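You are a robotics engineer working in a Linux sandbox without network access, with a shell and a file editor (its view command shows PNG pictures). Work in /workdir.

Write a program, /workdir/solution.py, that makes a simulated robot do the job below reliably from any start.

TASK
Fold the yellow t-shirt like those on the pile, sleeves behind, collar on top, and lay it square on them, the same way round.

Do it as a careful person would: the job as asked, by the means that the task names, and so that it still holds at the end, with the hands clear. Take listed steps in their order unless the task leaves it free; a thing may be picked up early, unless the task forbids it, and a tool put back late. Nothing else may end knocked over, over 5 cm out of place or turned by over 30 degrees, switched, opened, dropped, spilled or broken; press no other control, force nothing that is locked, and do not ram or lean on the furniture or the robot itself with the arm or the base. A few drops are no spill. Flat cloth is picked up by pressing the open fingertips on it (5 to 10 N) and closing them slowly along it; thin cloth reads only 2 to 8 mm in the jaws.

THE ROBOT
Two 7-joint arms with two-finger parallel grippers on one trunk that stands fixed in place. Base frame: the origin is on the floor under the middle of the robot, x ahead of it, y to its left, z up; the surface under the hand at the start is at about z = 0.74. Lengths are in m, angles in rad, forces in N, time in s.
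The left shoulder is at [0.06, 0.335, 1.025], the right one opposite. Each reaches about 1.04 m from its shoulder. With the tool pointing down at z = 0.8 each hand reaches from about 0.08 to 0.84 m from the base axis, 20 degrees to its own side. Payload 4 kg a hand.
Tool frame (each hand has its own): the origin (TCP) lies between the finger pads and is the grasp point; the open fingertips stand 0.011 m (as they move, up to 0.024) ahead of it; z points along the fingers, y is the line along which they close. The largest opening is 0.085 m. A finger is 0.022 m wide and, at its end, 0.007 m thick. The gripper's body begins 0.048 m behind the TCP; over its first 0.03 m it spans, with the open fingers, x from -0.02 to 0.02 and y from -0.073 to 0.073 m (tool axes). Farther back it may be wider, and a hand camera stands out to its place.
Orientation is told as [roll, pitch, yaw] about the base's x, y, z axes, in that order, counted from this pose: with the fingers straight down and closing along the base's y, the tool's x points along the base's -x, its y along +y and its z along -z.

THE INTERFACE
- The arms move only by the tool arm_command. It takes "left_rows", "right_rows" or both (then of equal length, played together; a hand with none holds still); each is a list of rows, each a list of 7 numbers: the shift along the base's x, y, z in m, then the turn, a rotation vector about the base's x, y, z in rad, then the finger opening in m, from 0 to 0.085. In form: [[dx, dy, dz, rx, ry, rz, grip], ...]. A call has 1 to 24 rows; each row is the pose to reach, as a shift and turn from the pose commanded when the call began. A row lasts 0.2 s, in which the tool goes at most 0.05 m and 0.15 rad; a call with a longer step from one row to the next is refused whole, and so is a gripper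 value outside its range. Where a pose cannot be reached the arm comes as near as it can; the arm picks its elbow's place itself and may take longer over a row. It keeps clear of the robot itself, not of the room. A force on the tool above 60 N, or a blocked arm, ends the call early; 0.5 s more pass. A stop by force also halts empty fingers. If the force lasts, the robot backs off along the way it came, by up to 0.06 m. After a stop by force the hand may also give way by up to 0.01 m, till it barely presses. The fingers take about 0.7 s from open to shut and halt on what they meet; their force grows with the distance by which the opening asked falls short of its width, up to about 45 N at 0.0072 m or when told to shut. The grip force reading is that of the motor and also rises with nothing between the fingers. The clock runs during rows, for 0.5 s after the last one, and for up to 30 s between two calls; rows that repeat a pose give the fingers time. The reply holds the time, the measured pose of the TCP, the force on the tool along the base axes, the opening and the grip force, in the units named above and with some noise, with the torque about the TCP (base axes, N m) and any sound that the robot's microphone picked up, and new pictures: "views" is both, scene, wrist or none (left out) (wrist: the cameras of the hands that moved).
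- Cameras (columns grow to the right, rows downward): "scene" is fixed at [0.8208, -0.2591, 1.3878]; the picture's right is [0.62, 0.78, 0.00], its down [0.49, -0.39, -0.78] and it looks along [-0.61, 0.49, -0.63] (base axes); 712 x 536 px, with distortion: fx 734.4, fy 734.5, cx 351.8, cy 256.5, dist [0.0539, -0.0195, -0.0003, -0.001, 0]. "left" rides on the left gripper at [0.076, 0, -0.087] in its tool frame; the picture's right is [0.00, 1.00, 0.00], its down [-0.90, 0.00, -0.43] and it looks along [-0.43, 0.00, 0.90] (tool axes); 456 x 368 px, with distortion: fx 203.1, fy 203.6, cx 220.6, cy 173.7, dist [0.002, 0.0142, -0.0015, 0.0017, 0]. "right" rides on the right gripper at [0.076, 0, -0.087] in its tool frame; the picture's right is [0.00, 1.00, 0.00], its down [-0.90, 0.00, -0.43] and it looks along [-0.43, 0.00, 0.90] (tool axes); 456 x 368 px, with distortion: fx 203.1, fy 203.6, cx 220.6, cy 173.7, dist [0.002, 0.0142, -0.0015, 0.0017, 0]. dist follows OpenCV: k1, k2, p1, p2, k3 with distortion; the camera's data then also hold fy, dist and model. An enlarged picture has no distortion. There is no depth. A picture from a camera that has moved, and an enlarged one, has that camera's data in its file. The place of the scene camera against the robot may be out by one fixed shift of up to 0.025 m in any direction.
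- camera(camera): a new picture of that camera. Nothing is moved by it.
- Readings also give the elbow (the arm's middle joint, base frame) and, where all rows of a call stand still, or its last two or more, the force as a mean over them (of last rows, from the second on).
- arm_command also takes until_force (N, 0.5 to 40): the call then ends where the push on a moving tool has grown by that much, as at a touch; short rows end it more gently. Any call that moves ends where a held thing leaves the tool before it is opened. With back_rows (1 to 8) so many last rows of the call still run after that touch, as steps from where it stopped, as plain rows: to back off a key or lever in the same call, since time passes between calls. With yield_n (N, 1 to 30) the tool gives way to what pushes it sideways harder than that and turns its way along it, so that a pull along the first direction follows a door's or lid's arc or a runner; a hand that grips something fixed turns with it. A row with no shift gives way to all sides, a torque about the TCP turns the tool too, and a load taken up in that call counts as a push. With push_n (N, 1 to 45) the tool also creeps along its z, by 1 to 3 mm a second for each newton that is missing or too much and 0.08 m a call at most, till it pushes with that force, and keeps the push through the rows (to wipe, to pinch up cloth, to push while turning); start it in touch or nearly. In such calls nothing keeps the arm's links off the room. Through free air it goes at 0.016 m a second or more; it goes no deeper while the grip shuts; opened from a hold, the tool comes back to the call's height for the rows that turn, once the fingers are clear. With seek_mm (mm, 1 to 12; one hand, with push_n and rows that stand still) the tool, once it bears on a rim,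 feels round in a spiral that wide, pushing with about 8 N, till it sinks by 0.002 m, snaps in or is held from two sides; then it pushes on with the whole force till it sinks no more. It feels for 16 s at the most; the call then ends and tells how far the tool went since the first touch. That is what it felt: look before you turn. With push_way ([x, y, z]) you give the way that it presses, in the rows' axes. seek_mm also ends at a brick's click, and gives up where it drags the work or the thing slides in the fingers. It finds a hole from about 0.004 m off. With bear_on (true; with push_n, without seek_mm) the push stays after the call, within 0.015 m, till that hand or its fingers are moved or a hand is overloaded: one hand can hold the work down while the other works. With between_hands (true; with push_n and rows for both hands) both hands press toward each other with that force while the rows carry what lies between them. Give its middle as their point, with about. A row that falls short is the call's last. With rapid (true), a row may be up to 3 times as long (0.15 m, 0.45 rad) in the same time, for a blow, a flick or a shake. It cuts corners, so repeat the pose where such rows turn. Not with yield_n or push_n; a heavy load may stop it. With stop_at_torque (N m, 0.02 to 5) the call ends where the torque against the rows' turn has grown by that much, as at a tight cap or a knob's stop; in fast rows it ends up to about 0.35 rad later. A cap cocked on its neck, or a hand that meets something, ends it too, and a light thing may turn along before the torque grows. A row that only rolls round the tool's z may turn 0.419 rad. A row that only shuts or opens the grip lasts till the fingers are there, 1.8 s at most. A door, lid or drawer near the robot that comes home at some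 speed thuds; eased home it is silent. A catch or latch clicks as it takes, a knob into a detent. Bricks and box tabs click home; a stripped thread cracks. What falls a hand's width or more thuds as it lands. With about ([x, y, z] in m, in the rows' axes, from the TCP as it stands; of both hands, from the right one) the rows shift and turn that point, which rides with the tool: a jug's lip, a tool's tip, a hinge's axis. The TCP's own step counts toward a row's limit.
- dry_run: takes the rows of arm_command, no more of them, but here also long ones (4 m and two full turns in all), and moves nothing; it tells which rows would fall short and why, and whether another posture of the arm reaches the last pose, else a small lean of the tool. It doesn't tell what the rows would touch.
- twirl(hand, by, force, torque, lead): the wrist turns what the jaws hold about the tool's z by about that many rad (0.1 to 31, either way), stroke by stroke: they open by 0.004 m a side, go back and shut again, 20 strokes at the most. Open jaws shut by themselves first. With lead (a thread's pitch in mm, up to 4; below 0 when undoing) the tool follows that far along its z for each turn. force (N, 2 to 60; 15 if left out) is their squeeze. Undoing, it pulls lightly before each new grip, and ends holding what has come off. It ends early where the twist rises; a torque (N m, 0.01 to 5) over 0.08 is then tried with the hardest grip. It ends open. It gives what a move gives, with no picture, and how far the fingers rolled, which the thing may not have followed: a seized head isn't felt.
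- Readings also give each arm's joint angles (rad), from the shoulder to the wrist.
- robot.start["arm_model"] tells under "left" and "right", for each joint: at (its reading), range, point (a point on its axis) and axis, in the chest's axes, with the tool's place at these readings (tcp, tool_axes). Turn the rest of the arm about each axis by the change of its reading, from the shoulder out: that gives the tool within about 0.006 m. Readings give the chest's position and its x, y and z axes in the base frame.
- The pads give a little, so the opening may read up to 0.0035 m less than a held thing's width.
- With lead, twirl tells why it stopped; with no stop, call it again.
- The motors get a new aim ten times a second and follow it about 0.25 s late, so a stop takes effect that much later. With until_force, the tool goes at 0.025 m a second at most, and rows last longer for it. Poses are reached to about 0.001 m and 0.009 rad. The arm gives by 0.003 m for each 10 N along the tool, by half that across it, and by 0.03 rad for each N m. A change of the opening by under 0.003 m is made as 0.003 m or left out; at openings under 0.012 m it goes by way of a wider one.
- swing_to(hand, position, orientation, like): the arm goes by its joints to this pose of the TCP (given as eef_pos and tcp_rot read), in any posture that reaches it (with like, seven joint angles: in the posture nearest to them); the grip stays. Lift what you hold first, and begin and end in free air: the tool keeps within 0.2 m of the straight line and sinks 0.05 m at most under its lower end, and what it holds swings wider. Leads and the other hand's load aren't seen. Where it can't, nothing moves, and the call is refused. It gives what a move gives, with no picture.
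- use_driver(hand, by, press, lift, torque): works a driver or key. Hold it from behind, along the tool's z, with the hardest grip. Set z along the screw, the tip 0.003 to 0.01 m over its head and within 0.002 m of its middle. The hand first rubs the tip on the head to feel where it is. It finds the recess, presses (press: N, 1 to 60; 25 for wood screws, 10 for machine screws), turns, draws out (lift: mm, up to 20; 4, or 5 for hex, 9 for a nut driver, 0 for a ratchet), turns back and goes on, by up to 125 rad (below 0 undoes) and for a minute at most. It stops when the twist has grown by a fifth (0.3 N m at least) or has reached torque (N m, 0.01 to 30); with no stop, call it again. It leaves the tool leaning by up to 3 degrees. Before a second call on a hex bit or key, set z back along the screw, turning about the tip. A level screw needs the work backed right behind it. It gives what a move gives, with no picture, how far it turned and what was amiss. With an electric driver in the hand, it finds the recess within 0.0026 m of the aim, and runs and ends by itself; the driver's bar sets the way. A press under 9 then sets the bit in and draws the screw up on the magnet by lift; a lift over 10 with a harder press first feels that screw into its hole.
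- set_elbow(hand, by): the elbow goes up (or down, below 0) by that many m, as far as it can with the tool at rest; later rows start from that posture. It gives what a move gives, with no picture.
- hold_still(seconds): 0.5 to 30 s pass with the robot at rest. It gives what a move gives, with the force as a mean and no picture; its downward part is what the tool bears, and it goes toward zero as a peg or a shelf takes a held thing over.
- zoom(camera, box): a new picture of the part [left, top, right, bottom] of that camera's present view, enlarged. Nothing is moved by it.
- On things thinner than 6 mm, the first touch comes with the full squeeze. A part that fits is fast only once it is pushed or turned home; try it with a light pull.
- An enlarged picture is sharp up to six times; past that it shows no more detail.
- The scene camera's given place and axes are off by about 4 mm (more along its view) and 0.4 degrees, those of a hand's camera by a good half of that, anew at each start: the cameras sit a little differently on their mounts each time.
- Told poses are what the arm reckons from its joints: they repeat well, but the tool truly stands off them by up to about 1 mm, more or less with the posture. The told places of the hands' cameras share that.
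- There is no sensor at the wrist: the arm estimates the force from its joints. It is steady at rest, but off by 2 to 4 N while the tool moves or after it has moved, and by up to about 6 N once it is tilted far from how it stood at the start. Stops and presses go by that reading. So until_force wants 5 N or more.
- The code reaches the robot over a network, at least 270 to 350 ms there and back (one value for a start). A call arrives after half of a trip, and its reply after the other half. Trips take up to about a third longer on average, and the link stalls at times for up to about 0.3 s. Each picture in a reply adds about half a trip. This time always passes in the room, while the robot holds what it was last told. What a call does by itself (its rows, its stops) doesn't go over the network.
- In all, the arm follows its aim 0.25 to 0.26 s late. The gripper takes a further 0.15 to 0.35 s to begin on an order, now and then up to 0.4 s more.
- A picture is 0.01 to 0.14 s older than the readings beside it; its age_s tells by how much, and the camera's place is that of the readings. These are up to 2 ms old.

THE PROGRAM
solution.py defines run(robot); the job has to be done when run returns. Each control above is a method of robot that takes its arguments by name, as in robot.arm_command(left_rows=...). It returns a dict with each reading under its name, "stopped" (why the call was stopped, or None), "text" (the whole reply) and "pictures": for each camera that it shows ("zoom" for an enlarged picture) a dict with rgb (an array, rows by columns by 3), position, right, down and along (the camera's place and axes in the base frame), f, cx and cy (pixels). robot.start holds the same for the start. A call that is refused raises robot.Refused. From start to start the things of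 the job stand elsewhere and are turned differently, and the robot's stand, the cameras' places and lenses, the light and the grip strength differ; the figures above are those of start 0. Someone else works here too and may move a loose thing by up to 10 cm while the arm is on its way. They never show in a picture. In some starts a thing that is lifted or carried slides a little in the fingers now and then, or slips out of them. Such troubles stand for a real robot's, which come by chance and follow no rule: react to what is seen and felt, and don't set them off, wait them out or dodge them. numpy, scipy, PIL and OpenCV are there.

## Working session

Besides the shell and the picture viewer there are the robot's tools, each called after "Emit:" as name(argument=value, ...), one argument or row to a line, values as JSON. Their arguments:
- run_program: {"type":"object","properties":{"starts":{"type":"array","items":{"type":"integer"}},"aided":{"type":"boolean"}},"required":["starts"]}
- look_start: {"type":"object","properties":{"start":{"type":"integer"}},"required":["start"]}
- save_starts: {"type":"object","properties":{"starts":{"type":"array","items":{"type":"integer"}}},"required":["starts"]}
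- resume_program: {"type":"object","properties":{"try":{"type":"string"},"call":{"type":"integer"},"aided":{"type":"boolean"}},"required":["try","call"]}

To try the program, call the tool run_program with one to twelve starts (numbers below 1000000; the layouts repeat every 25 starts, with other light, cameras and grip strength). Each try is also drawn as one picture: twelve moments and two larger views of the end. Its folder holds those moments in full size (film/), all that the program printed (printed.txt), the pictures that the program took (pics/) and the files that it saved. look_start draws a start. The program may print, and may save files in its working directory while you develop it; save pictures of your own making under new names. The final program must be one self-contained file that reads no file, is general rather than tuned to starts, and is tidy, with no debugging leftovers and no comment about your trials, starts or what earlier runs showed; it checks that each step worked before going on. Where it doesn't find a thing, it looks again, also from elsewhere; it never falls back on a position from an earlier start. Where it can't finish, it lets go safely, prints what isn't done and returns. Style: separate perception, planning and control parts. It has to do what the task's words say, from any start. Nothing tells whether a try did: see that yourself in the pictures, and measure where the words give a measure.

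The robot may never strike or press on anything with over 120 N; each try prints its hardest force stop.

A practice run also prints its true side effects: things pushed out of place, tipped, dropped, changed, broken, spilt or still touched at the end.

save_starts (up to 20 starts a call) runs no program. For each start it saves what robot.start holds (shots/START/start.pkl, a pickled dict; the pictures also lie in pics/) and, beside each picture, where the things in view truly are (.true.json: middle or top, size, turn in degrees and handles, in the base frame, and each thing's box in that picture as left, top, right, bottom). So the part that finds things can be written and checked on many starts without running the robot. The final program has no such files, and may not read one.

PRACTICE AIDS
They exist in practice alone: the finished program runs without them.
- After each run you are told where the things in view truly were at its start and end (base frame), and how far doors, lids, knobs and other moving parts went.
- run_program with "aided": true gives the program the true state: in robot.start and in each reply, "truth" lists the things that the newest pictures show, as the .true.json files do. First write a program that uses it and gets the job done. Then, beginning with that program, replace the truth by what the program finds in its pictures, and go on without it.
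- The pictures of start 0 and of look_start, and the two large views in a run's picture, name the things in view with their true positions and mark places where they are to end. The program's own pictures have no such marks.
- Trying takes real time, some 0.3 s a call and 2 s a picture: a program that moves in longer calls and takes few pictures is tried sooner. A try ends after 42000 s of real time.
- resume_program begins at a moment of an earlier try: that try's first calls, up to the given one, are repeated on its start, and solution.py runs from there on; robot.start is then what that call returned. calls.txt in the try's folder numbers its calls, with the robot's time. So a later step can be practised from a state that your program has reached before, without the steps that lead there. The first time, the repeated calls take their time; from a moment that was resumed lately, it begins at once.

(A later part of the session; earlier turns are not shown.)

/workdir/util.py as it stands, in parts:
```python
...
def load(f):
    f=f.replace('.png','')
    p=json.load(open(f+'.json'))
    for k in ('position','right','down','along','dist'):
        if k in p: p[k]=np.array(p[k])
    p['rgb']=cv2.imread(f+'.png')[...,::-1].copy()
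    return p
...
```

```bash
cd /workdir && cat > fa.py <<'E'
"""side folds: carry length against the flank's error"""
import glob,pickle,sys,re,numpy as np,solution as S
from scipy.spatial.transform import Rotation as R
def tips(st,h):
    A=R.from_euler('xyz',st[h+'_tcp_rot']).as_matrix()@np.diag([-1.,1,-1]); return np.array(st[h+'_eef_pos'])+.015*A[:,2]
LINE={23:(.018,.018),24:(.014,.014),27:(.012,.012),28:(.013,.018)}
rows=[]
for r in map(int,sys.argv[1:]):
  for d in sorted(glob.glob(f'runs/{r:03d}_*')):
    calls=pickle.load(open(d+'/calls.pkl','rb')); t=open(d+'/log.txt').read()
    for k,(st,h) in enumerate((('side','right'),('strip','left'))):
        J=[i for i,c in enumerate(calls) if c[4]==st]
        if not J: continue
        C=[c[2] for c in calls[:J[0]] if c[0]=='arm_command' and h+'_rows' in c[1] and c[2][h+'_opening']<.012][-3:]
        fl=np.array(eval(re.search(r'## flanks (\[.*?\])',t[t.index('## stage '+st+'\n'):])[1]))
        a,b=tips(C[0],h),tips(C[-1],h); line=LINE.get(r,LINE[28])[k]
        rows.append((k,abs(a[1]-b[1])/2+line,fl[:4].mean()-line,d[5:].replace('_start',':'),C[0][h+'_opening'],C[-1][h+'_opening'],C[-1][h+'_wrist_force'][2],fl))
for k in (0,1):
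    print('left' if k==0 else 'right')
    for x in sorted(r for r in rows if r[0]==k): print(' ',x[3].ljust(9),'flap %3.0f err %4.0f'%(1000*x[1],1000*x[2]),'open %.1f %.1f F%3.0f'%(1000*x[4],1000*x[5],x[6]),(x[7][:6]*1000).astype(int))
E
python fa.py 23 24 27 28
```

```text
left
  024:723   flap  68 err  -45 open 4.3 4.1 F 14 [-17 -35 -37 -34 -35 -32]
  024:710   flap  74 err  -21 open 4.4 4.1 F  5 [-15  -8   3  -8 -11  -5]
  024:717   flap  85 err  -10 open 1.6 1.6 F  4 [5 4 3 2 3 4]
  024:721   flap  88 err  -17 open 3.2 3.2 F  9 [ 4 -2 -7 -7 -5 -2]
  023:621   flap  88 err   -3 open 2.0 2.0 F  1 [17 19 14  9  9  8]
  024:708   flap  95 err  -18 open 3.5 3.5 F  9 [ 1 -4 -7 -6 -4 -1]
  024:704   flap  99 err   -7 open 1.6 1.6 F  1 [14  7  5  3  2  2]
  027:917   flap 100 err   -2 open 2.0 1.7 F -0 [17 13  7  3  3  2]
  024:724   flap 100 err   -3 open 3.2 3.2 F  4 [19 14  6  4  5  4]
  027:919   flap 100 err  -11 open 2.0 2.0 F  0 [ 2  3  0  0  0 -1]
  027:913   flap 101 err  -20 open 3.9 3.6 F 10 [-8 -8 -8 -6 -5 -3]
  028:1000  flap 102 err   -1 open 3.2 1.6 F  3 [18 14  9  8  7  5]
  023:624   flap 102 err  -10 open 2.4 2.4 F  6 [10  9  8  5  4  3]
  028:1011  flap 104 err    1 open 4.0 3.5 F  3 [21 16 11  7  6  5]
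  023:617   flap 104 err    3 open 2.6 2.3 F  3 [25 24 18 16 15 13]
  027:912   flap 104 err   -5 open 4.0 3.5 F  2 [15  8  3  1  0  0]
  023:608   flap 104 err   -8 open 1.8 1.8 F  1 [17 11  7  4  4  3]
  023:614   flap 105 err    0 open 2.7 2.0 F  2 [27 23 12 10  7  7]
  028:1009  flap 105 err  -26 open 2.3 2.3 F  6 [-13 -14 -14 -10  -7  -6]
  024:706   flap 105 err  -25 open 5.3 4.8 F  8 [-11 -11 -12 -10  -6  -2]
  024:714   flap 106 err  -18 open 4.7 4.5 F  6 [-1 -4 -7 -5 -4 -2]
  028:1014  flap 106 err   -1 open 1.6 1.6 F  1 [16 14 10  6  4  4]
  024:703   flap 108 err  -27 open 3.5 2.0 F 24 [-10 -15 -14 -12 -11  -5]
  028:1008  flap 108 err    0 open 3.6 3.6 F  0 [18 16 11  8  8  7]
  028:1003  flap 109 err   -8 open 2.0 2.0 F  6 [12  5  3  2  0  1]
  024:705   flap 109 err  -23 open 4.9 4.9 F  7 [ -9  -9 -11  -7  -7  -4]
  023:603   flap 109 err   -1 open 2.9 2.9 F  3 [24 20 14 10  8  7]
  028:1020  flap 109 err   -9 open 4.1 2.0 F  4 [8 3 2 3 2 0]
  028:1023  flap 110 err  -25 open 2.5 2.5 F  3 [-10 -12 -14 -13  -9  -6]
  027:901   flap 110 err   -8 open 3.3 3.3 F  6 [8 5 3 1 2 2]
  027:902   flap 110 err  -14 open 3.6 2.0 F  4 [ 2 -2 -4 -5 -6 -6]
  028:1006  flap 110 err  -21 open 2.4 2.4 F  1 [ -4  -8 -10 -10 -11 -11]
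  027:916   flap 113 err   -9 open 3.7 3.7 F  4 [ 8  3  0  0 -1 -2]
  024:700   flap 113 err  -30 open 3.7 3.3 F  6 [-15 -16 -17 -16 -12 -11]
  028:1015  flap 114 err  -38 open 2.5 2.5 F  6 [-28 -27 -24 -22 -16 -13]
  028:1021  flap 119 err  -18 open 2.4 2.4 F  2 [-2 -4 -8 -6 -5 -5]
  027:918   flap 123 err   -3 open 4.1 3.7 F  4 [19 11  4  2  2  3]
  023:605   flap 123 err   -3 open 3.2 2.9 F  3 [17 15 12 15 14 14]
  028:1010  flap 128 err  -12 open 4.4 4.0 F  4 [ 3  3  0 -1 -2 -1]
  023:606   flap 128 err   -8 open 3.2 2.8 F  4 [16 11  8  6  6  5]
  027:904   flap 131 err  -14 open 3.5 3.5 F  2 [ 3 -1 -4 -5 -5 -6]
  023:610   flap 132 err  -22 open 2.9 2.3 F  5 [ 2 -4 -7 -5 -6 -4]
  027:905   flap 133 err  -18 open 3.1 3.1 F  2 [-3 -5 -8 -7 -5 -5]
  023:604   flap 133 err  -21 open 1.9 1.9 F  6 [-3 -3 -4 -2 -2 -2]
  027:922   flap 134 err  -18 open 4.5 1.9 F  8 [-2 -7 -7 -8 -6 -3]
  027:907   flap 135 err  -16 open 3.9 3.9 F  6 [ 1 -4 -6 -5 -5 -4]
  023:623   flap 137 err  -16 open 1.6 1.6 F  2 [4 2 0 0 0 0]
  023:600   flap 139 err  -21 open 2.7 2.7 F  4 [ 1 -2 -5 -5 -4 -4]
right
  024:724   flap  72 err  -18 open 4.7 4.7 F  6 [-4 -2 -4 -4 -2 -2]
  024:710   flap  76 err  -28 open 4.4 4.4 F 10 [-10 -11 -17 -19 -15  -8]
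  024:723   flap  81 err   -6 open 1.9 1.6 F  4 [ 4 14 12  3  2  4]
  028:1023  flap  83 err  -16 open 4.5 3.9 F  5 [3 1 0 2 3 3]
  028:1000  flap  84 err  -64 open 4.1 2.4 F 11 [-50 -42 -43 -48 -49 -34]
  023:614   flap  85 err  -11 open 4.8 2.4 F  5 [ 7 14  3  3  4  5]
  028:1008  flap  85 err  -28 open 2.1 2.1 F  2 [ -9  -8 -11 -13 -15  -8]
  028:1010  flap  89 err   -6 open 1.6 1.6 F  1 [ 8 12 12 14 14 12]
  024:721   flap  90 err  -22 open 3.8 3.5 F  3 [ -7  -7  -9 -10  -8  -7]
  027:919   flap  90 err   -8 open 4.1 2.4 F  5 [7 5 1 1 1 1]
  024:705   flap  90 err   -8 open 2.4 2.4 F  8 [9 7 4 4 4 3]
  023:621   flap  91 err  -10 open 3.2 2.0 F  4 [7 9 7 7 8 8]
  023:603   flap  91 err  -19 open 4.7 4.3 F  9 [ 1  0 -3 -2  1  0]
  027:917   flap  91 err  -49 open 5.0 2.3 F 10 [-40 -37 -37 -35 -37 -31]
  027:904   flap  92 err  -16 open 3.2 2.7 F 12 [-6 -6 -3 -3 -3 -3]
  024:703   flap  92 err  -21 open 2.0 2.0 F  4 [-8 -9 -7 -4 -2 -2]
  023:623   flap  93 err   -9 open 2.9 2.9 F  4 [ 8 12  9  7  7  7]
  023:610   flap  93 err  -20 open 2.3 2.3 F  6 [-3 -3 -2 -2  1  3]
  028:1009  flap  93 err  -32 open 4.3 4.0 F  4 [-16 -16 -13 -10  -8  -5]
  028:1015  flap  94 err  -29 open 2.5 2.0 F  8 [-15 -12 -11  -6  -3   0]
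  023:608   flap  94 err  -14 open 4.9 2.1 F -1 [5 4 4 3 4 3]
  027:901   flap  94 err  -22 open 2.4 2.4 F 11 [-10 -11 -12  -8  -6  -5]
  027:907   flap  95 err  -28 open 4.7 4.3 F 15 [-16 -17 -17 -14 -13 -10]
  027:916   flap  95 err  -29 open 3.7 1.9 F 10 [-16 -18 -17 -17 -14 -11]
  024:706   flap  95 err  -19 open 1.9 1.9 F  2 [-4 -4 -5 -5 -3 -3]
  028:1006  flap  95 err  -24 open 4.4 2.4 F  7 [-7 -7 -6 -5 -3 -2]
  023:604   flap  97 err  -10 open 1.9 1.9 F  5 [12  9  6  3  2  1]
  028:1014  flap  97 err  -20 open 4.0 4.0 F 11 [ 3  0 -6 -4 -3 -2]
  023:606   flap  97 err  -19 open 3.7 3.7 F 10 [-1 -1 -3  0  2  2]
  024:717   flap  97 err  -19 open 4.8 4.8 F  5 [-2 -4 -6 -7 -6 -3]
  028:1021  flap  98 err  -30 open 2.4 2.4 F  5 [-14 -14 -12  -9  -5  -5]
  028:1011  flap  99 err  -23 open 2.0 2.0 F  4 [-3 -5 -7 -6 -4 -4]
  024:700   flap 100 err  -46 open 4.1 4.1 F  9 [-31 -37 -33 -26 -20 -15]
  027:918   flap 100 err  -17 open 5.1 2.4 F 10 [-4 -5 -7 -5 -2 -1]
  027:922   flap 100 err  -18 open 2.9 2.9 F  2 [-10  -6  -4  -2  -2  -2]
  023:617   flap 101 err  -15 open 2.0 2.0 F  4 [2 4 4 3 3 3]
  027:912   flap 101 err  -15 open 2.5 2.5 F  3 [-4 -2 -1 -5 -6 -5]
  027:902   flap 101 err  -16 open 2.0 2.0 F  5 [-10  -5  -3   0   1   4]
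  023:600   flap 102 err  -25 open 3.4 3.0 F 11 [-8 -7 -8 -6 -5 -4]
  024:708   flap 104 err  -33 open 3.2 2.8 F  5 [-18 -20 -20 -18 -15 -12]
  027:913   flap 104 err  -17 open 3.6 3.6 F  4 [-5 -5 -6 -5 -5 -4]
  028:1003  flap 105 err  -12 open 4.0 3.5 F  8 [11  9  4  1  2  3]
  024:704   flap 105 err  -20 open 1.6 1.6 F  2 [-4 -7 -8 -7 -6 -5]
  023:624   flap 106 err  -18 open 3.1 2.7 F  6 [0 1 0 0 1 1]
  024:714   flap 108 err  -26 open 4.5 4.0 F  8 [-11 -11 -12 -12 -11  -7]
  028:1020  flap 116 err  -32 open 4.8 2.0 F  6 [-14 -13 -14 -13 -10  -9]
  023:605   flap 116 err  -13 open 2.2 2.2 F  6 [ 9  9  3 -2 -3 -4]
  027:905   flap 123 err   -4 open 1.6 1.6 F  9 [13 11  9 -1  0 -1]
```

```bash
cd /workdir && wc -l src/* && cat src/a_base.py && cat src/d_arms.py
```

```text
   69 src/a_base.py
  253 src/b_see.py
  347 src/c_plan.py
  199 src/d_arms.py
  458 src/e_job.py
 1326 total
"""Fold a crumpled t-shirt and lay it on the pile of folded ones."""
from collections import namedtuple
from contextlib import suppress
from itertools import product

import cv2
import numpy as np
from scipy.spatial.transform import Rotation

HANDS = ('left', 'right')
SIDE = {'left': 1, 'right': -1}
OTHER = {'left': 'right', 'right': 'left'}
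SHOULDER = {hand: np.array([0.06, 0.335 * SIDE[hand], 1.025]) for hand in HANDS}
TABLE_Z, TABLE_DEPTH = 0.74, 0.70
SHIRT_LENGTH, HEM_WIDTH, COLLAR_WIDTH = 0.485, 0.345, 0.11
LAST_ATTEMPT, TIME_LIMIT = 620, 1050
def note(*a): pass


# ======================================================================== geometry

def unit(v):
    v = np.asarray(v, float)
    return v / max(np.linalg.norm(v), 1e-9)


def distance(a, b):
    return float(np.linalg.norm(np.asarray(a, float) - b))


def at(xy, z):
    return np.array([xy[0], xy[1], z], float)


def across(v):
    """The vector a quarter turn to the left of v."""
    return np.array([-v[1], v[0]])


def corners(frame, length, width):
    return np.array([frame.point(a * length / 2, b * width / 2) for a, b in ((1, 1), (-1, 1), (-1, -1), (1, -1))])


def heading(v):
    return float(np.degrees(np.arctan2(v[1], v[0])))


def direction(degrees):
    return np.array([np.cos(np.radians(degrees)), np.sin(np.radians(degrees))])


def wrap(degrees):
    return (degrees + 180) % 360 - 180


class Frame:
    """A frame on the table: u runs along the axis, v to its left."""

    def __init__(self, origin, axis):
        self.origin, self.axis = np.asarray(origin, float), unit(axis)
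        self.left = across(self.axis)
        self.heading = heading(self.axis)

    def point(self, u, v):
        return self.origin + u * self.axis + v * self.left

    def local(self, points):
        return (np.asarray(points) - self.origin) @ np.array([self.axis, self.left]).T



# ======================================================================== control

class Spoiled(Exception):
    """A step went wrong, and the shirt has to be spread out anew."""


class Stuck(Exception):
    """The job cannot be finished."""


class Arms:
    """Moves of the two arms, told as poses and waypoints."""

    TOLD = np.diag([-1.0, 1.0, -1.0])

    def __init__(self, robot):
        self.robot = robot
        self.state = robot.start
        self.opening = {hand: 0.085 for hand in HANDS}
        self.farthest = np.inf

    def axes(self, hand):
        return Rotation.from_euler('xyz', self.state[hand + '_tcp_rot']).as_matrix() @ self.TOLD

    def pose(self, hand):
        position, axes = self.state[hand + '_eef_pos'], self.axes(hand)
        lean = unit(axes[:2, 2]) * np.degrees(np.arccos(np.clip(-axes[2, 2], -1, 1)))
        turn = heading(swing_rotation(lean).inv().apply(axes[:, 0]))
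        return np.array([*position, unwrapped(hand, position, turn), *lean, self.opening[hand]])

    def shut(self):
        return [hand for hand in HANDS if self.opening[hand] < 0.005]

    def holds(self, hand):
        return self.state[hand + '_opening'] > 0.0012

    def push_up(self, hand):
        return self.state[hand + '_wrist_force'][2]

    def photo(self, hand):
        return self.robot.camera(camera=hand)['pictures'][hand]

    def close_up(self, hand, picture, points):
        return self.robot.zoom(camera=hand, box=zoom_box(picture, points))['pictures']['zoom']

    def swing(self, hand, pose):
        """Go to a pose by the joints, into a posture with the elbow up and the wrist unwound; by rows if that is refused."""
        angles = Rotation.from_matrix(tool_axes(pose) @ self.TOLD).as_euler('xyz')
        like = [-SIDE[hand] * float(np.radians(bearing(hand, pose))), 0.4, 0.0, 1.5, 0.0, 1.0, 0.0]
        try:
            self.state = self.robot.swing_to(hand=hand, position=pose[:3].tolist(), orientation=angles.tolist(), like=like)
        except self.robot.Refused:
            note('refused')
            self.move({hand: pose})

    def unwind(self, hand):
        """Bring an empty hand's arm back into its plain posture if it has wound itself up."""
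        joints = self.state[hand + '_joint angles']
        if abs(joints[2]) < 1.7 and abs(joints[4]) < 1.5:
            return
        note('unwind', hand, joints)
        here, other = self.pose(hand), self.pose(OTHER[hand])
        xy = [0.47, SIDE[hand] * max(min(SIDE[hand] * here[1], 0.45), SIDE[hand] * other[1] + 0.28)]
        self.move({hand: holding(hand, xy, 0.95, bearing(hand, xy), 30, here[6])})
        self.swing(hand, holding(hand, xy, 0.98, bearing(hand, xy), 15))

    def go(self, poses):
        """Take empty hands to poses in free air."""
        for hand in poses:
            self.unwind(hand)
        self.move(poses)

    def track(self, ways):
        """Poses row by row through waypoints, which name hands and may set 'rows' or 'step'; kept off the wall."""
        now = {hand: self.pose(hand) for hand in HANDS if any(hand in way for way in ways)}
        track = []
        for way in ways:
            goal = {hand: way.get(hand, pose) for hand, pose in now.items()}
            goal = {hand: shifted(pose, [min(self.farthest - fingertips(pose)[0], 0), 0, 0]) for hand, pose in goal.items()}
            step, count = way.get('step', 0.047), way.get('rows', 1)
            for hand in now:
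                turns = Rotation.from_matrix([tool_axes(pose) for pose in np.linspace(now[hand], goal[hand], 7)])
                count = max(count, distance(now[hand][:3], goal[hand][:3]) / step,
                            6 * (turns[1:] * turns[:-1].inv()).magnitude().max() / 0.14)
            count = int(np.ceil(count))
            track += [{hand: now[hand] + (goal[hand] - now[hand]) * k / count for hand in now} for k in range(1, count + 1)]
            now = goal
        return track

    def rows(self, hand, poses):
        origin, axes = self.pose(hand)[:3], self.axes(hand)
        return [[*(pose[:3] - origin).tolist(), *Rotation.from_matrix(tool_axes(pose) @ axes.T).as_rotvec().tolist(),
                 float(np.clip(pose[6], 0, 0.085))] for pose in poses]

    def move(self, *ways, **options):
        """Follow waypoints, going on past rows that fall short; False if the arms were stopped."""
        misses = 0
        while ways and misses < 6:
            track = self.track(ways)
            part, hands = track[:24], list(track[0])
            rows = {hand + '_rows': self.rows(hand, [row[hand] for row in part]) for hand in hands}
            self.state = self.robot.arm_command(**rows, **options)
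            gaps = [max(distance(self.pose(hand)[:3], row[hand][:3]) for hand in hands) for row in part]
            arrived = gaps[-1] < 0.015 and not self.state['stopped']
            last = len(part) - 1 if arrived else int(np.argmin(gaps))
            self.opening.update({hand: part[last][hand][6] for hand in hands})
            if self.state['stopped']:
                return False
            misses += not arrived
            ways = track[last + 1:] if arrived or len(track) == 1 else track[min(last + 1 + misses, len(track) - 1):]
        return True

    def carry(self, *ways, **options):
        """Follow waypoints with pinched cloth, and make sure that it is still held."""
        if not self.move(*ways, **options):
            raise Spoiled(f"the arms were stopped: {self.state['stopped']}")
        if not all(self.holds(hand) for hand in self.shut()):
            raise Spoiled('the cloth slipped out of the fingers')

    def deliver(self, *ways):
        """Carry cloth to where it is to be released, and make sure that the hands got there."""
        self.carry(*ways)
        if any(distance(self.pose(hand)[:3], ways[-1][hand][:3]) > 0.04 for hand in self.shut()):
            raise Spoiled('the hands did not get to their place')

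    def touch(self, hand, pose, clearance, force):
        """Lower a hand toward a pose until it bears on something, and lift it again; gives how far above the pose that was."""
        above = {hand: shifted(pose, [0, 0, clearance])}
        self.move({hand: raised(hand, pose, clearance + 0.05)}, above)
        before = self.push_up(hand)
        self.move({hand: pose}, until_force=force)
        height = self.pose(hand)[2] - pose[2] + max(self.push_up(hand) - before, 0) / 10000
        note('touch', height, self.push_up(hand) - before)
        self.move(above, {hand: raised(hand, pose, clearance + 0.05)})
        return height

    def press(self, grips, least):
        """Set the fingertips down at the grips and correct their height until each presses gently."""
        before = {hand: self.push_up(hand) for hand in grips}
        if not self.move({**{hand: shifted(pose, [0, 0, 0.02]) for hand, pose in grips.items()}, 'step': 0.035}, {**grips, 'rows': 2}):
            return False
        for _ in range(2):
            forces = {hand: self.push_up(hand) - before[hand] for hand in grips}
            note('press', {h: round(f, 1) for h, f in forces.items()})
            if all(least < force < 16 for force in forces.values()):
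                break
            self.move({hand: shifted(self.pose(hand), [0, 0, np.clip((force - 9) / 2500, -0.004, 0.004) - force / 3300])
                       for hand, force in forces.items()})
        return True

    def pinch(self, grips, middle, least=2.5):
        """Press the fingertips on the cloth and shut them; an empty hand tries again nearer to the cloth's middle."""
        for _ in range(3):
            if not self.press(grips, least):
                break
            self.move({hand: shifted(self.pose(hand), 0, 0.0) for hand in grips})
            grips = {hand: shifted(pose, at(0.008 * unit(middle - pose[:2]), 0)) for hand, pose in grips.items() if not self.holds(hand)}
            if not grips:
                return True
            note('empty', *grips)
            self.move({hand: shifted(self.pose(hand), [0, 0, 0.04]) for hand in grips},
                      {**{hand: shifted(pose, [0, 0, 0.04]) for hand, pose in grips.items()}, 'rows': 4})
        return False

    def let_go(self, hands, onward=(0, 0), rise=0.03):
        """Open the fingers, draw them on a little so that the cloth drops flat, and lift them."""
        poses = {hand: self.pose(hand) for hand in hands}
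        drawn = {hand: moved(hand, pose, at(onward, rise), 0.035) for hand, pose in poses.items()}
        self.move({hand: shifted(pose, [0, 0, 0.001], 0.035) for hand, pose in poses.items()},
                  {**{hand: shifted(pose, [0, 0, 0.003], 0.035) for hand, pose in poses.items()}, 'rows': 4},
                  {**drawn, 'step': 0.025 if rise < 0.02 else 0.047},
                  {hand: raised(hand, pose, 0.11 - rise) for hand, pose in drawn.items()})

    def smooth_open(self, spots, z, opening):
        """Set pinched cloth down on a surface at height z and open the fingers along it, which spreads the pinch."""
        now = {hand: self.pose(hand) for hand in spots}

        def low(z, opening, rows=1):
            return {**{hand: pinching(hand, xy, z, now[hand][3], tilt_of(now[hand]), opening) for hand, xy in spots.items()}, 'rows': rows}
        self.move(low(z, 0.0, 2))
        if not self.move(low(z, 0.02, 2), low(z, opening, 5), low(z, opening, 2), low(z + 0.05, opening),
                         {hand: raised(hand, low(z, opening)[hand], 0.12) for hand in spots}):
            self.let_go(spots)

    def shake(self, width=0.06):
        """Shake what hangs from the hands to and fro."""
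        poses = {hand: self.pose(hand) for hand in self.shut()}
        self.carry(*({**{hand: shifted(pose, [dx, 0, 0]) for hand, pose in poses.items()}, 'step': 0.14}
                     for dx in width * np.array([1, -1, 1, -1, 1, -1, 0, 0, 0])), rapid=True)

    def pull_taut(self, middle, z, most):
        """Draw the hands apart until the cloth between them is taut; gives the half distance at which it barely is."""
        self.move(abreast(middle, most, z, 15), until_force=5)
        left, right = (fingertips(self.pose(hand)) for hand in HANDS)
        tension = np.subtract(self.state['left_wrist_force'], self.state['right_wrist_force']) @ unit(right - left) / 2
        note('taut', distance(left, right) / 2, tension)
        return distance(left, right) / 2 - max(tension - 1.5, 0) / 600
```

```bash
cd /workdir && cat src/c_plan.py
```

```text
# ======================================================================== planning
# A pose is [x, y, z, turn, lean x, lean y, opening], with angles in degrees. The fingers point down,
# leaning by so much toward x and y. The camera is on the side of the heading turn, and the fingers
# close across that heading.

UPPER_ARM, FOREARM, HAND = 0.421, 0.314, 0.31
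FINGERTIP = 0.02
REACH = 0.975
SHOULDER_BITE, CORNER_BITE = 0.04, 0.058
SLEEVE_WAYS = {hand: direction(112 * side) for hand, side in SIDE.items()}

Site = namedtuple('Site', 'y near hem')
Plan = namedtuple('Plan', 'grips path release')


def swing_rotation(lean):
    return Rotation.from_rotvec(at(-across(lean), 0), degrees=True)


def tool_axes(pose):
    return (swing_rotation(pose[4:6]) * Rotation.from_euler('z', pose[3], degrees=True)).as_matrix() @ np.diag([1.0, -1.0, -1.0])


def pointing(lean):
    angle = np.radians(np.linalg.norm(lean))
    return at(unit(lean) * np.sin(angle), -np.cos(angle))


def fingertips(pose):
    return pose[:3] + FINGERTIP * pointing(pose[4:6])


def tilt_of(pose):
    """How far the fingers lean toward the camera's side."""
    return float(pose[4:6] @ direction(pose[3]))


def bearing(hand, point):
    return heading(np.asarray(point[:2]) - SHOULDER[hand][:2])


def unwrapped(hand, point, turn, most=180):
    towards = bearing(hand, point)
    return towards + np.clip(wrap(turn - towards), -most, most)


def strain(hand, tips, lean):
    """Above 0 where the arm would be too stretched, too folded or its wrist too bent."""
    z = pointing(lean)
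    wrist = tips - (HAND + FINGERTIP) * z - SHOULDER[hand]
    d = np.linalg.norm(wrist)
    if not 0.27 < d < 0.70:
        return max(d - 0.70, 0.27 - d) * 10
    a = (UPPER_ARM ** 2 - FOREARM ** 2 + d * d) / (2 * d)
    elbow = wrist / d * a + unit([0, 0, 1] - wrist * wrist[2] / d ** 2) * np.sqrt(UPPER_ARM ** 2 - a * a)
    return max(np.degrees(np.arccos(np.clip(unit(wrist - elbow) @ z, -1, 1))) / 108 - 1, 0)


def reaching(hand, tips, turn, wished, opening):
    """The pose that has the fingertips at a point; the hand leans on from the lean wished as far as its reach needs."""
    out = direction(bearing(hand, tips))
    leans = (wished + extra * out for extra in sorted(range(-40, 91, 2), key=abs))
    lean = min((lean for lean in leans if np.linalg.norm(lean) < 90), key=lambda lean: strain(hand, tips, lean))
    return np.array([*tips - FINGERTIP * pointing(lean), unwrapped(hand, tips, turn, 135), *lean, opening])


def holding(hand, xy, z, turn, tilt=0, opening=0.0):
    return reaching(hand, at(xy, z), turn, tilt * direction(turn), opening)


def moved(hand, pose, shift, opening=None):
    return reaching(hand, fingertips(pose) + shift, pose[3], pose[4:6], pose[6] if opening is None else opening)


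def level_angles(hand, points, turn, tilt, stiffness=1):
    """The turn and tilt nearest to those wished in which both fingertips reach some points at one height."""
    turn, towards = unwrapped(hand, points[0], turn, 130), bearing(hand, points[0])

    def cost(angles):
        lean = angles[1] * direction(angles[0])
        return 1000 * sum(strain(hand, tips, lean) for tips in points) + stiffness * abs(angles[0] - turn) + abs(angles[1] - tilt)
    return min(((t, k) for t in np.linspace(turn, towards, 13) for k in tilt + np.arange(-60, 61, 3) if -21 <= k <= 58), key=cost)


def pinching(hand, xy, z, turn, tilt=0, opening=0.04):
    """The pose in which the open fingertips press on cloth that lies on a surface at height z."""
    turn, tilt = level_angles(hand, [at(xy, z)], turn, tilt)
    ahead = 0.024 - 0.93 * (0.0572 - np.sqrt(0.0572 ** 2 - (max(opening, 0.01) / 2 - 0.005) ** 2))
    sin, cos = np.sin(np.radians(tilt)), np.cos(np.radians(tilt))
    back = ahead * sin - 0.011 * cos * np.clip(tilt / 15, -1, 1)
    return np.array([*np.asarray(xy) - direction(turn) * back, z + 0.001 + ahead * cos + 0.011 * abs(sin),
                     turn, *tilt * direction(turn), opening])


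def viewing(hand, xy, z=1.22, tilt=12, turn=0):
    return holding(hand, xy, z, turn, tilt, 0.085)


def shifted(pose, shift, opening=None):
    return np.array([*pose[:3] + shift, *pose[3:6], pose[6] if opening is None else opening])


def raised(hand, pose, rise):
    return moved(hand, pose, [0, 0, rise])


def abreast(middle, half, z, tilt=0):
    """Poses for both hands, side by side about a point."""
    points = {hand: np.add(middle, [0, SIDE[hand] * half]) for hand in HANDS}
    return {hand: holding(hand, xy, z, 0.6 * bearing(hand, xy), tilt) for hand, xy in points.items()}


def work_site(table, pile):
    """Where the shirt is folded: its middle line between the pile and the table's end, and its near and far limits."""
    y = np.clip(0, max(pile.origin[1] + 0.39, table.left - 0.5), table.left - 0.28)
    return Site(y, max(table.front, 0.235) + 0.07, np.clip(0.83, table.front + 0.505, table.front + TABLE_DEPTH - 0.06))


def end_grip(hand, outline, way):
    """The pinch on the end of a heap that reaches farthest in a direction."""
    return pinching(hand, tip(outline, way, 0.005), TABLE_Z, heading(way), -12, 0.045)


def end_ways(outline, slant):
    """The directions in which the hands look for two opposite ends of a heap, at a slant to its length."""
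    way = direction(heading(long_axis(outline)) + slant)
    return {hand: way * (side if way[1] > 0 else -side) for hand, side in SIDE.items()}


def outer_grip(outline):
    """The hand and the pinch for the point in reach that sticks out of a heap most."""
    middle = centre(outline)
    options = [(hand, point) for point in outline[::10] for hand in HANDS]
    hand, point = max(options, key=lambda o: distance(o[1], middle) - 0.05 * abs(bearing(*o)) / 90
                      - 3 * max(distance(at(o[1], TABLE_Z), SHOULDER[o[0]]) - 0.85, 0))
    return hand, pinching(hand, point + 0.005 * unit(middle - point), TABLE_Z, heading(point - middle), -12, 0.045)


def hem_grips(hem):
    """The pinches just inside the two corners of a hem."""
    line = unit(hem.left - hem.right)
    spots = [hem.left + 0.015 * (hem.inward - line), hem.right + 0.015 * (hem.inward + line)]
    facing = np.sign(line[1])
    return {hand: pinching(hand, xy, TABLE_Z, heading(-facing * hem.inward)) for hand, xy in zip(HANDS, spots[::int(facing) or 1])}


def side_grips(shirt, same, bite):
    """The hand of one side takes the hem's corner there, and the other hand the end of the sleeve; gives points and pinches."""
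    frame, side, other = shirt.frame, SIDE[same], OTHER[same]
    u, v = frame.local(shirt.outline).T
    corner = shirt.outline[np.argmax(u + side * v)] - 0.014 * frame.axis - 0.008 * side * frame.left
    sleeve = tip(shirt.outline[u < 0.24], side * frame.left, 0.010)
    return {same: (corner, pinching(same, corner, TABLE_Z, bearing(same, corner), 0, bite)),
            other: (sleeve, pinching(other, sleeve, TABLE_Z, bearing(other, sleeve), 39, bite))}


def plan_side_fold(shirt, same, half):
    """Fold what stands out on one side over a line half the folded width from the middle."""
    frame, side = shirt.frame, SIDE[same]
    grips, spots = {}, {}
    for hand, (xy, grip) in side_grips(shirt, same, 0.022).items():
        u, v = frame.local(xy)
        line = half + (0.004 if hand == same else 0.0155 - 0.0025 * side)
        if side * v > line + 0.02:
            gathered = grip[6] / 4 * abs(direction(grip[3]) @ frame.axis)
            grips[hand], spots[hand] = grip, frame.point(u, side * (2 * line + gathered) - v)
    path = []
    for share, rise in ((0.08, 0.45), (0.28, 0.9), (0.5, 1.0), (0.72, 0.85), (0.92, 0.3), (1.0, 0.0)):
        path.append({'step': 0.04})
        for hand, grip in grips.items():
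            start, end = fingertips(grip), at(spots[hand], TABLE_Z + 0.022)
            tips = start + share * (end - start)
            path[-1][hand] = holding(hand, tips[:2], tips[2] + rise * max(distance(start, end) / 4, 0.02), grip[3], tilt_of(grip))
    return Plan(grips, path, spots)


def plan_turning_over(shirt, site):
    """Lift a flat shirt by its left side and lay it down toward the right, like a page."""
    grips = {hand: grip for hand, (_, grip) in side_grips(shirt, 'left', 0.045).items()}

    def both(y, z):
        return {hand: holding(hand, [fingertips(grip)[0], site.y + y], z, grip[3], tilt_of(grip)) for hand, grip in grips.items()}
    return Plan(grips, [both(0.16, 0.85), both(0.12, 1.17), both(0.17, 1.15), both(-0.17, 0.80), both(-0.2, 0.765)], None)


def plan_half_fold(strip):
    """Take the shoulders, with the fingers closing along the strip, and carry them over to the hem."""
    frame = strip.frame
    u, v = frame.local(strip.outline).T
    shoulders = {}
    for hand, side in SIDE.items():
        off = side * min(0.088, flanks(strip, side)[0] - 0.013)
        shoulders[hand] = u[abs(v - off) < 0.004].min() + SHOULDER_BITE / 2 - 0.007, off
    grips = {hand: pinching(hand, frame.point(*shoulders[hand]), TABLE_Z, frame.heading + 90 * SIDE[hand], 0, SHOULDER_BITE) for hand in HANDS}
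    start = np.mean([shoulder[0] for shoulder in shoulders.values()])
    end = strip.length - start - 0.012
    stations = ((start + 0.02, 0.045), (start + 0.09, 0.12), (start + 0.17, 0.165), (end - 0.143, 0.155), (end - 0.048, 0.065), (end, 0.023))
    path = [{hand: holding(hand, frame.point(along, shoulders[hand][1] - 0.003 * SIDE[hand]), TABLE_Z + rise, grip[3], tilt_of(grip))
             for hand, grip in grips.items()} for along, rise in stations]
    path[-1] = {hand: raised(hand, pose, 0.022 * np.sin(np.radians(abs(pose[4:6] @ frame.axis)))) for hand, pose in path[-1].items()}
    return Plan(grips, path, None)


def corner_grip(hand, outline, frame, turn, tilt):
    """The pinch that gathers all layers at a far corner of the folded shirt, with one finger on the very edge; gives point and pinch."""
    side, bite = SIDE[hand], CORNER_BITE
    u, v = frame.local(outline).T
    far = u[abs(side * v - 0.08) < 0.008].max(initial=0)
    flank = (side * v)[abs(u - far + 0.035) < 0.012].max(initial=0)
    spot = frame.point(far - bite / 2, side * (min(flank, 0.11) - 0.026))
    turn, tilt = level_angles(hand, [at(spot, TABLE_Z)], frame.heading + turn, tilt)
    closing = Frame(spot, side * across(direction(turn)))
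    ahead, aside = closing.local(outline).T
    spot = closing.point(ahead[abs(aside) < 0.008].max(initial=0) - 0.003 - bite / 2, 0)
    return spot, pinching(hand, spot, TABLE_Z, turn, tilt, bite)


def plan_laying(outline, packet, pile, top):
    """Lift the folded shirt by its far corners, set its fold on the pile's near edge, lay the rest down and stroke the corners out."""
    source, target = packet.frame, pile.frame
    wishes = {'left': (np.clip(bearing('left', target.point(0.095, 0.08)) - target.heading, -70, -35), 48), 'right': (70, 45)}
    places, grips = {}, {}
    for hand in HANDS:
        spot, grips[hand] = corner_grip(hand, outline, source, *wishes[hand])
        places[hand] = source.local(spot)
    start = np.mean([place[0] for place in places.values()])
    hang = start + packet.length / 2
    near = -pile.length / 2 - 0.012
    end = near + hang

    def point(frame, hand, along, rise=0.0):
        """Where a hand holds the shirt; what it has gripped farther out than the other, it holds higher as the shirt rises."""
        upright, ahead = min(rise / hang, 1), places[hand][0] - start
        aside = places[hand][1] - 0.006 * SIDE[hand] - 0.0055 + 0.00025 * frame.heading
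        return frame.point(along + (1 - upright) * ahead, aside), rise + upright * (ahead - 0.0035 * SIDE[hand])
    strokes = {hand: [point(target, hand, end)[0] + length * direction(target.heading + 45 * SIDE[hand]) for length in (0, 0.048)] for hand in HANDS}
    before = {hand: (grip[3], tilt_of(grip)) for hand, grip in grips.items()}
    after = {hand: level_angles(hand, [at(xy, top + 0.01) for xy in strokes[hand]], turn - source.heading + target.heading, tilt, 3)
             for hand, (turn, tilt) in before.items()}

    def both(frame, z, angles, along, rise):
        points = {hand: point(frame, hand, along, rise) for hand in HANDS}
        return {hand: holding(hand, xy, z + height, *angles[hand]) for hand, (xy, height) in points.items()}

    def stroking(k, opening, **more):
        return {**more, **{hand: pinching(hand, strokes[hand][k], top + 0.01, *after[hand], opening) for hand in HANDS}}
    lifting = [both(source, TABLE_Z, before, start - back, rise) for back, rise in ((0.015, 0.05), (0.08, 0.15), (0.17, top - TABLE_Z + hang + 0.05))]
    landing = [{'step': 0.035, **both(target, top, after, along, rise)}
               for along, rise in ((near + 0.003, hang + 0.04), (near, hang + 0.005), (end - hang / 2, hang * 0.58), (end - 0.02, 0.045))]
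    release = [stroking(0, 0.02, rows=2), stroking(0, 0.038, rows=5), stroking(1, 0.038, step=0.015)]
    return Plan(grips, [*lifting, *landing, stroking(0, 0.0, rows=3)], release + [{hand: raised(hand, release[-1][hand], 0.11) for hand in HANDS}])


def collar_grips(outline, frame, z):
    """Shallow pinches that take only the top layer of a folded shirt, beside its collar."""
    u, v = frame.local(outline).T
    angles = {'left': (-60, 45), 'right': (frame.heading - 80, -12)}
    return {hand: pinching(hand, frame.point(u[abs(side * v - 0.062) < 0.008].max(initial=0) - 0.032, side * 0.062), z, *angles[hand], 0.032)
            for hand, side in SIDE.items()}


def plan_unfolding(outline, frame, z, site):
    """Lift a folded shirt by its collar until it hangs over the site, and trail it down on its front toward the robot."""
    grips = collar_grips(outline, frame, z)
    half = distance(*(fingertips(grip) for grip in grips.values())) / 2

    def both(middle, z):
        return {hand: holding(hand, np.add(middle, [0, SIDE[hand] * half]), z, *angles) for hand, angles in (('left', (-60, 45)), ('right', (-80, -12)))}
    far = np.array([site.near + 0.40, site.y])
    peel = [{hand: moved(hand, grip, at(-back * frame.axis, rise), 0.0) for hand, grip in grips.items()} for back, rise in ((0.015, 0.05), (0.12, 0.2))]
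    lift = peel + [both((frame.point(-0.08, 0) + far) / 2, 1.16), both(far, 1.29)]
    return Plan(grips, lift, [both(far, 1.2), both([site.near + 0.02, site.y], 0.78), both([site.near - 0.02, site.y], 0.765)])


def patting(hands, xy, z):
    """The hand and the pose that lay the fingers flattest over a point."""
    for tilt, turn, hand in product((75, 69, 63, 57, 51, 45, 36, 27), (0, -25, 25, -50, 50), hands):
        way = direction(bearing(hand, xy) + turn)
        tips = at(xy + 0.035 * way, z + 0.011)
        wrist = tips - (HAND + FINGERTIP) * pointing(tilt * way)
        if distance(wrist + [0, 0, 0.08], SHOULDER[hand]) > 0.32 and not any(strain(hand, tips + [0, 0, rise], tilt * way) for rise in (0, 0.08)):
            return hand, np.array([*tips - FINGERTIP * pointing(tilt * way), heading(way), *tilt * way, 0.04])
    return None, None


def push_poses(contact, normal, shift):
    """Waypoints in which the right hand's open fingers, side by side and leaning clear, push a side of the pile; or None."""
    ahead = abs(wrap(heading(normal) - bearing('right', contact + shift / 2))) < 90
    turn = unwrapped('right', contact, heading(normal if ahead else -normal))
    tilts = sorted(range(6, 49, 3), key=lambda tilt: abs(tilt - 21)) if ahead else range(-6, 37, 3)
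    start, end = contact - 0.045 * normal, contact + shift - 0.011 * normal
    ways = []
    for xy, rise, step in ((start, 0.05, 0.047), (start, 0.006, 0.025), (contact - 0.02 * normal, 0.006, 0.047),
                           (end, 0.006, 0.02), (end - 0.03 * normal, 0.01, 0.047)):
        tilt = next((tilt for tilt in tilts if not strain('right', at(xy, TABLE_Z + 0.015), tilt * direction(turn))), None)
        if tilt is None:
            return None
        lean = tilt * direction(turn)
        tips = at(xy, TABLE_Z + rise + 0.011 * abs(np.sin(np.radians(tilt))))
        ways.append({'right': np.array([*tips - 0.011 * pointing(lean), turn, *lean, 0.085]), 'step': step})
    return ways


def next_push(pile, target):
    """The waypoints of the next push that brings the pile toward a target, and the pile after it; or None."""
    frame = pile.frame
    error = target - frame.origin
    sides = [(sign * normal, size / 2 + 0.005) for normal, size in ((frame.axis, pile.length), (frame.left, pile.width)) for sign in (1, -1)]
    for normal, half in sorted(sides, key=lambda side: -side[0] @ error):
        way = direction(heading(normal) + np.clip(wrap(heading(error) - heading(normal)), -20, 20))
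        shift = way * min(error @ way, error @ normal / (way @ normal))
        ways = error @ normal > 0.01 and push_poses(frame.origin - way * half / (way @ normal), normal, shift)
        if ways:
            return ways, pile._replace(frame=Frame(frame.origin + shift, frame.axis))
    return None


def can_push(pile, target, table, keep_off):
    """Whether two pushes slide the pile there, on the table and clear of some points."""
    for _ in range(2):
        push = distance(pile.frame.origin, target) > 0.015 and next_push(pile, target)
        if push:
            pile = push[1]
            if (corners(pile.frame, pile.length, pile.width)[:, 0].min() < table.front - 0.01
                    or abs(pile.frame.local(keep_off)).max(1).min() < 0.15):
                return False
    return distance(pile.frame.origin, target) <= 0.015


def in_reach(frame, slack=0.0):
    """Whether the left hand reaches all along the left side of a pile, and passes in front of the right arm there."""
    stretch = max(distance(at(frame.point(u, 0.08), z), SHOULDER['left']) for u, z in ((0.095, 0.79), (-0.11, 1.0)))
    nearest = 0.25 + 0.0065 * frame.heading + 0.6 * max(-0.5 - frame.origin[1], 0)
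    return stretch < REACH + slack and frame.origin[0] > nearest - slack and abs(frame.heading) < 55


def place_in_reach(pile, table, keep_off):
    """The nearest place in reach of both hands to which the pile can be pushed, and from which it can be pushed back."""
    frame = pile.frame
    shifts = np.mgrid[-0.3:0.151:0.01, 0:0.451:0.01].reshape(2, -1).T.round(3)
    for shift in sorted(shifts, key=lambda s: np.hypot(1.2 * s[0], s[1]) + 0.4 * min(abs(s @ frame.axis), abs(s @ frame.left))):
        place = pile._replace(frame=Frame(frame.origin + shift, frame.axis))
        if (in_reach(place.frame) and can_push(pile, place.frame.origin, table, keep_off)
                and can_push(place, frame.origin, table, [[0, 0]])):
            return place.frame.origin
    return None
```

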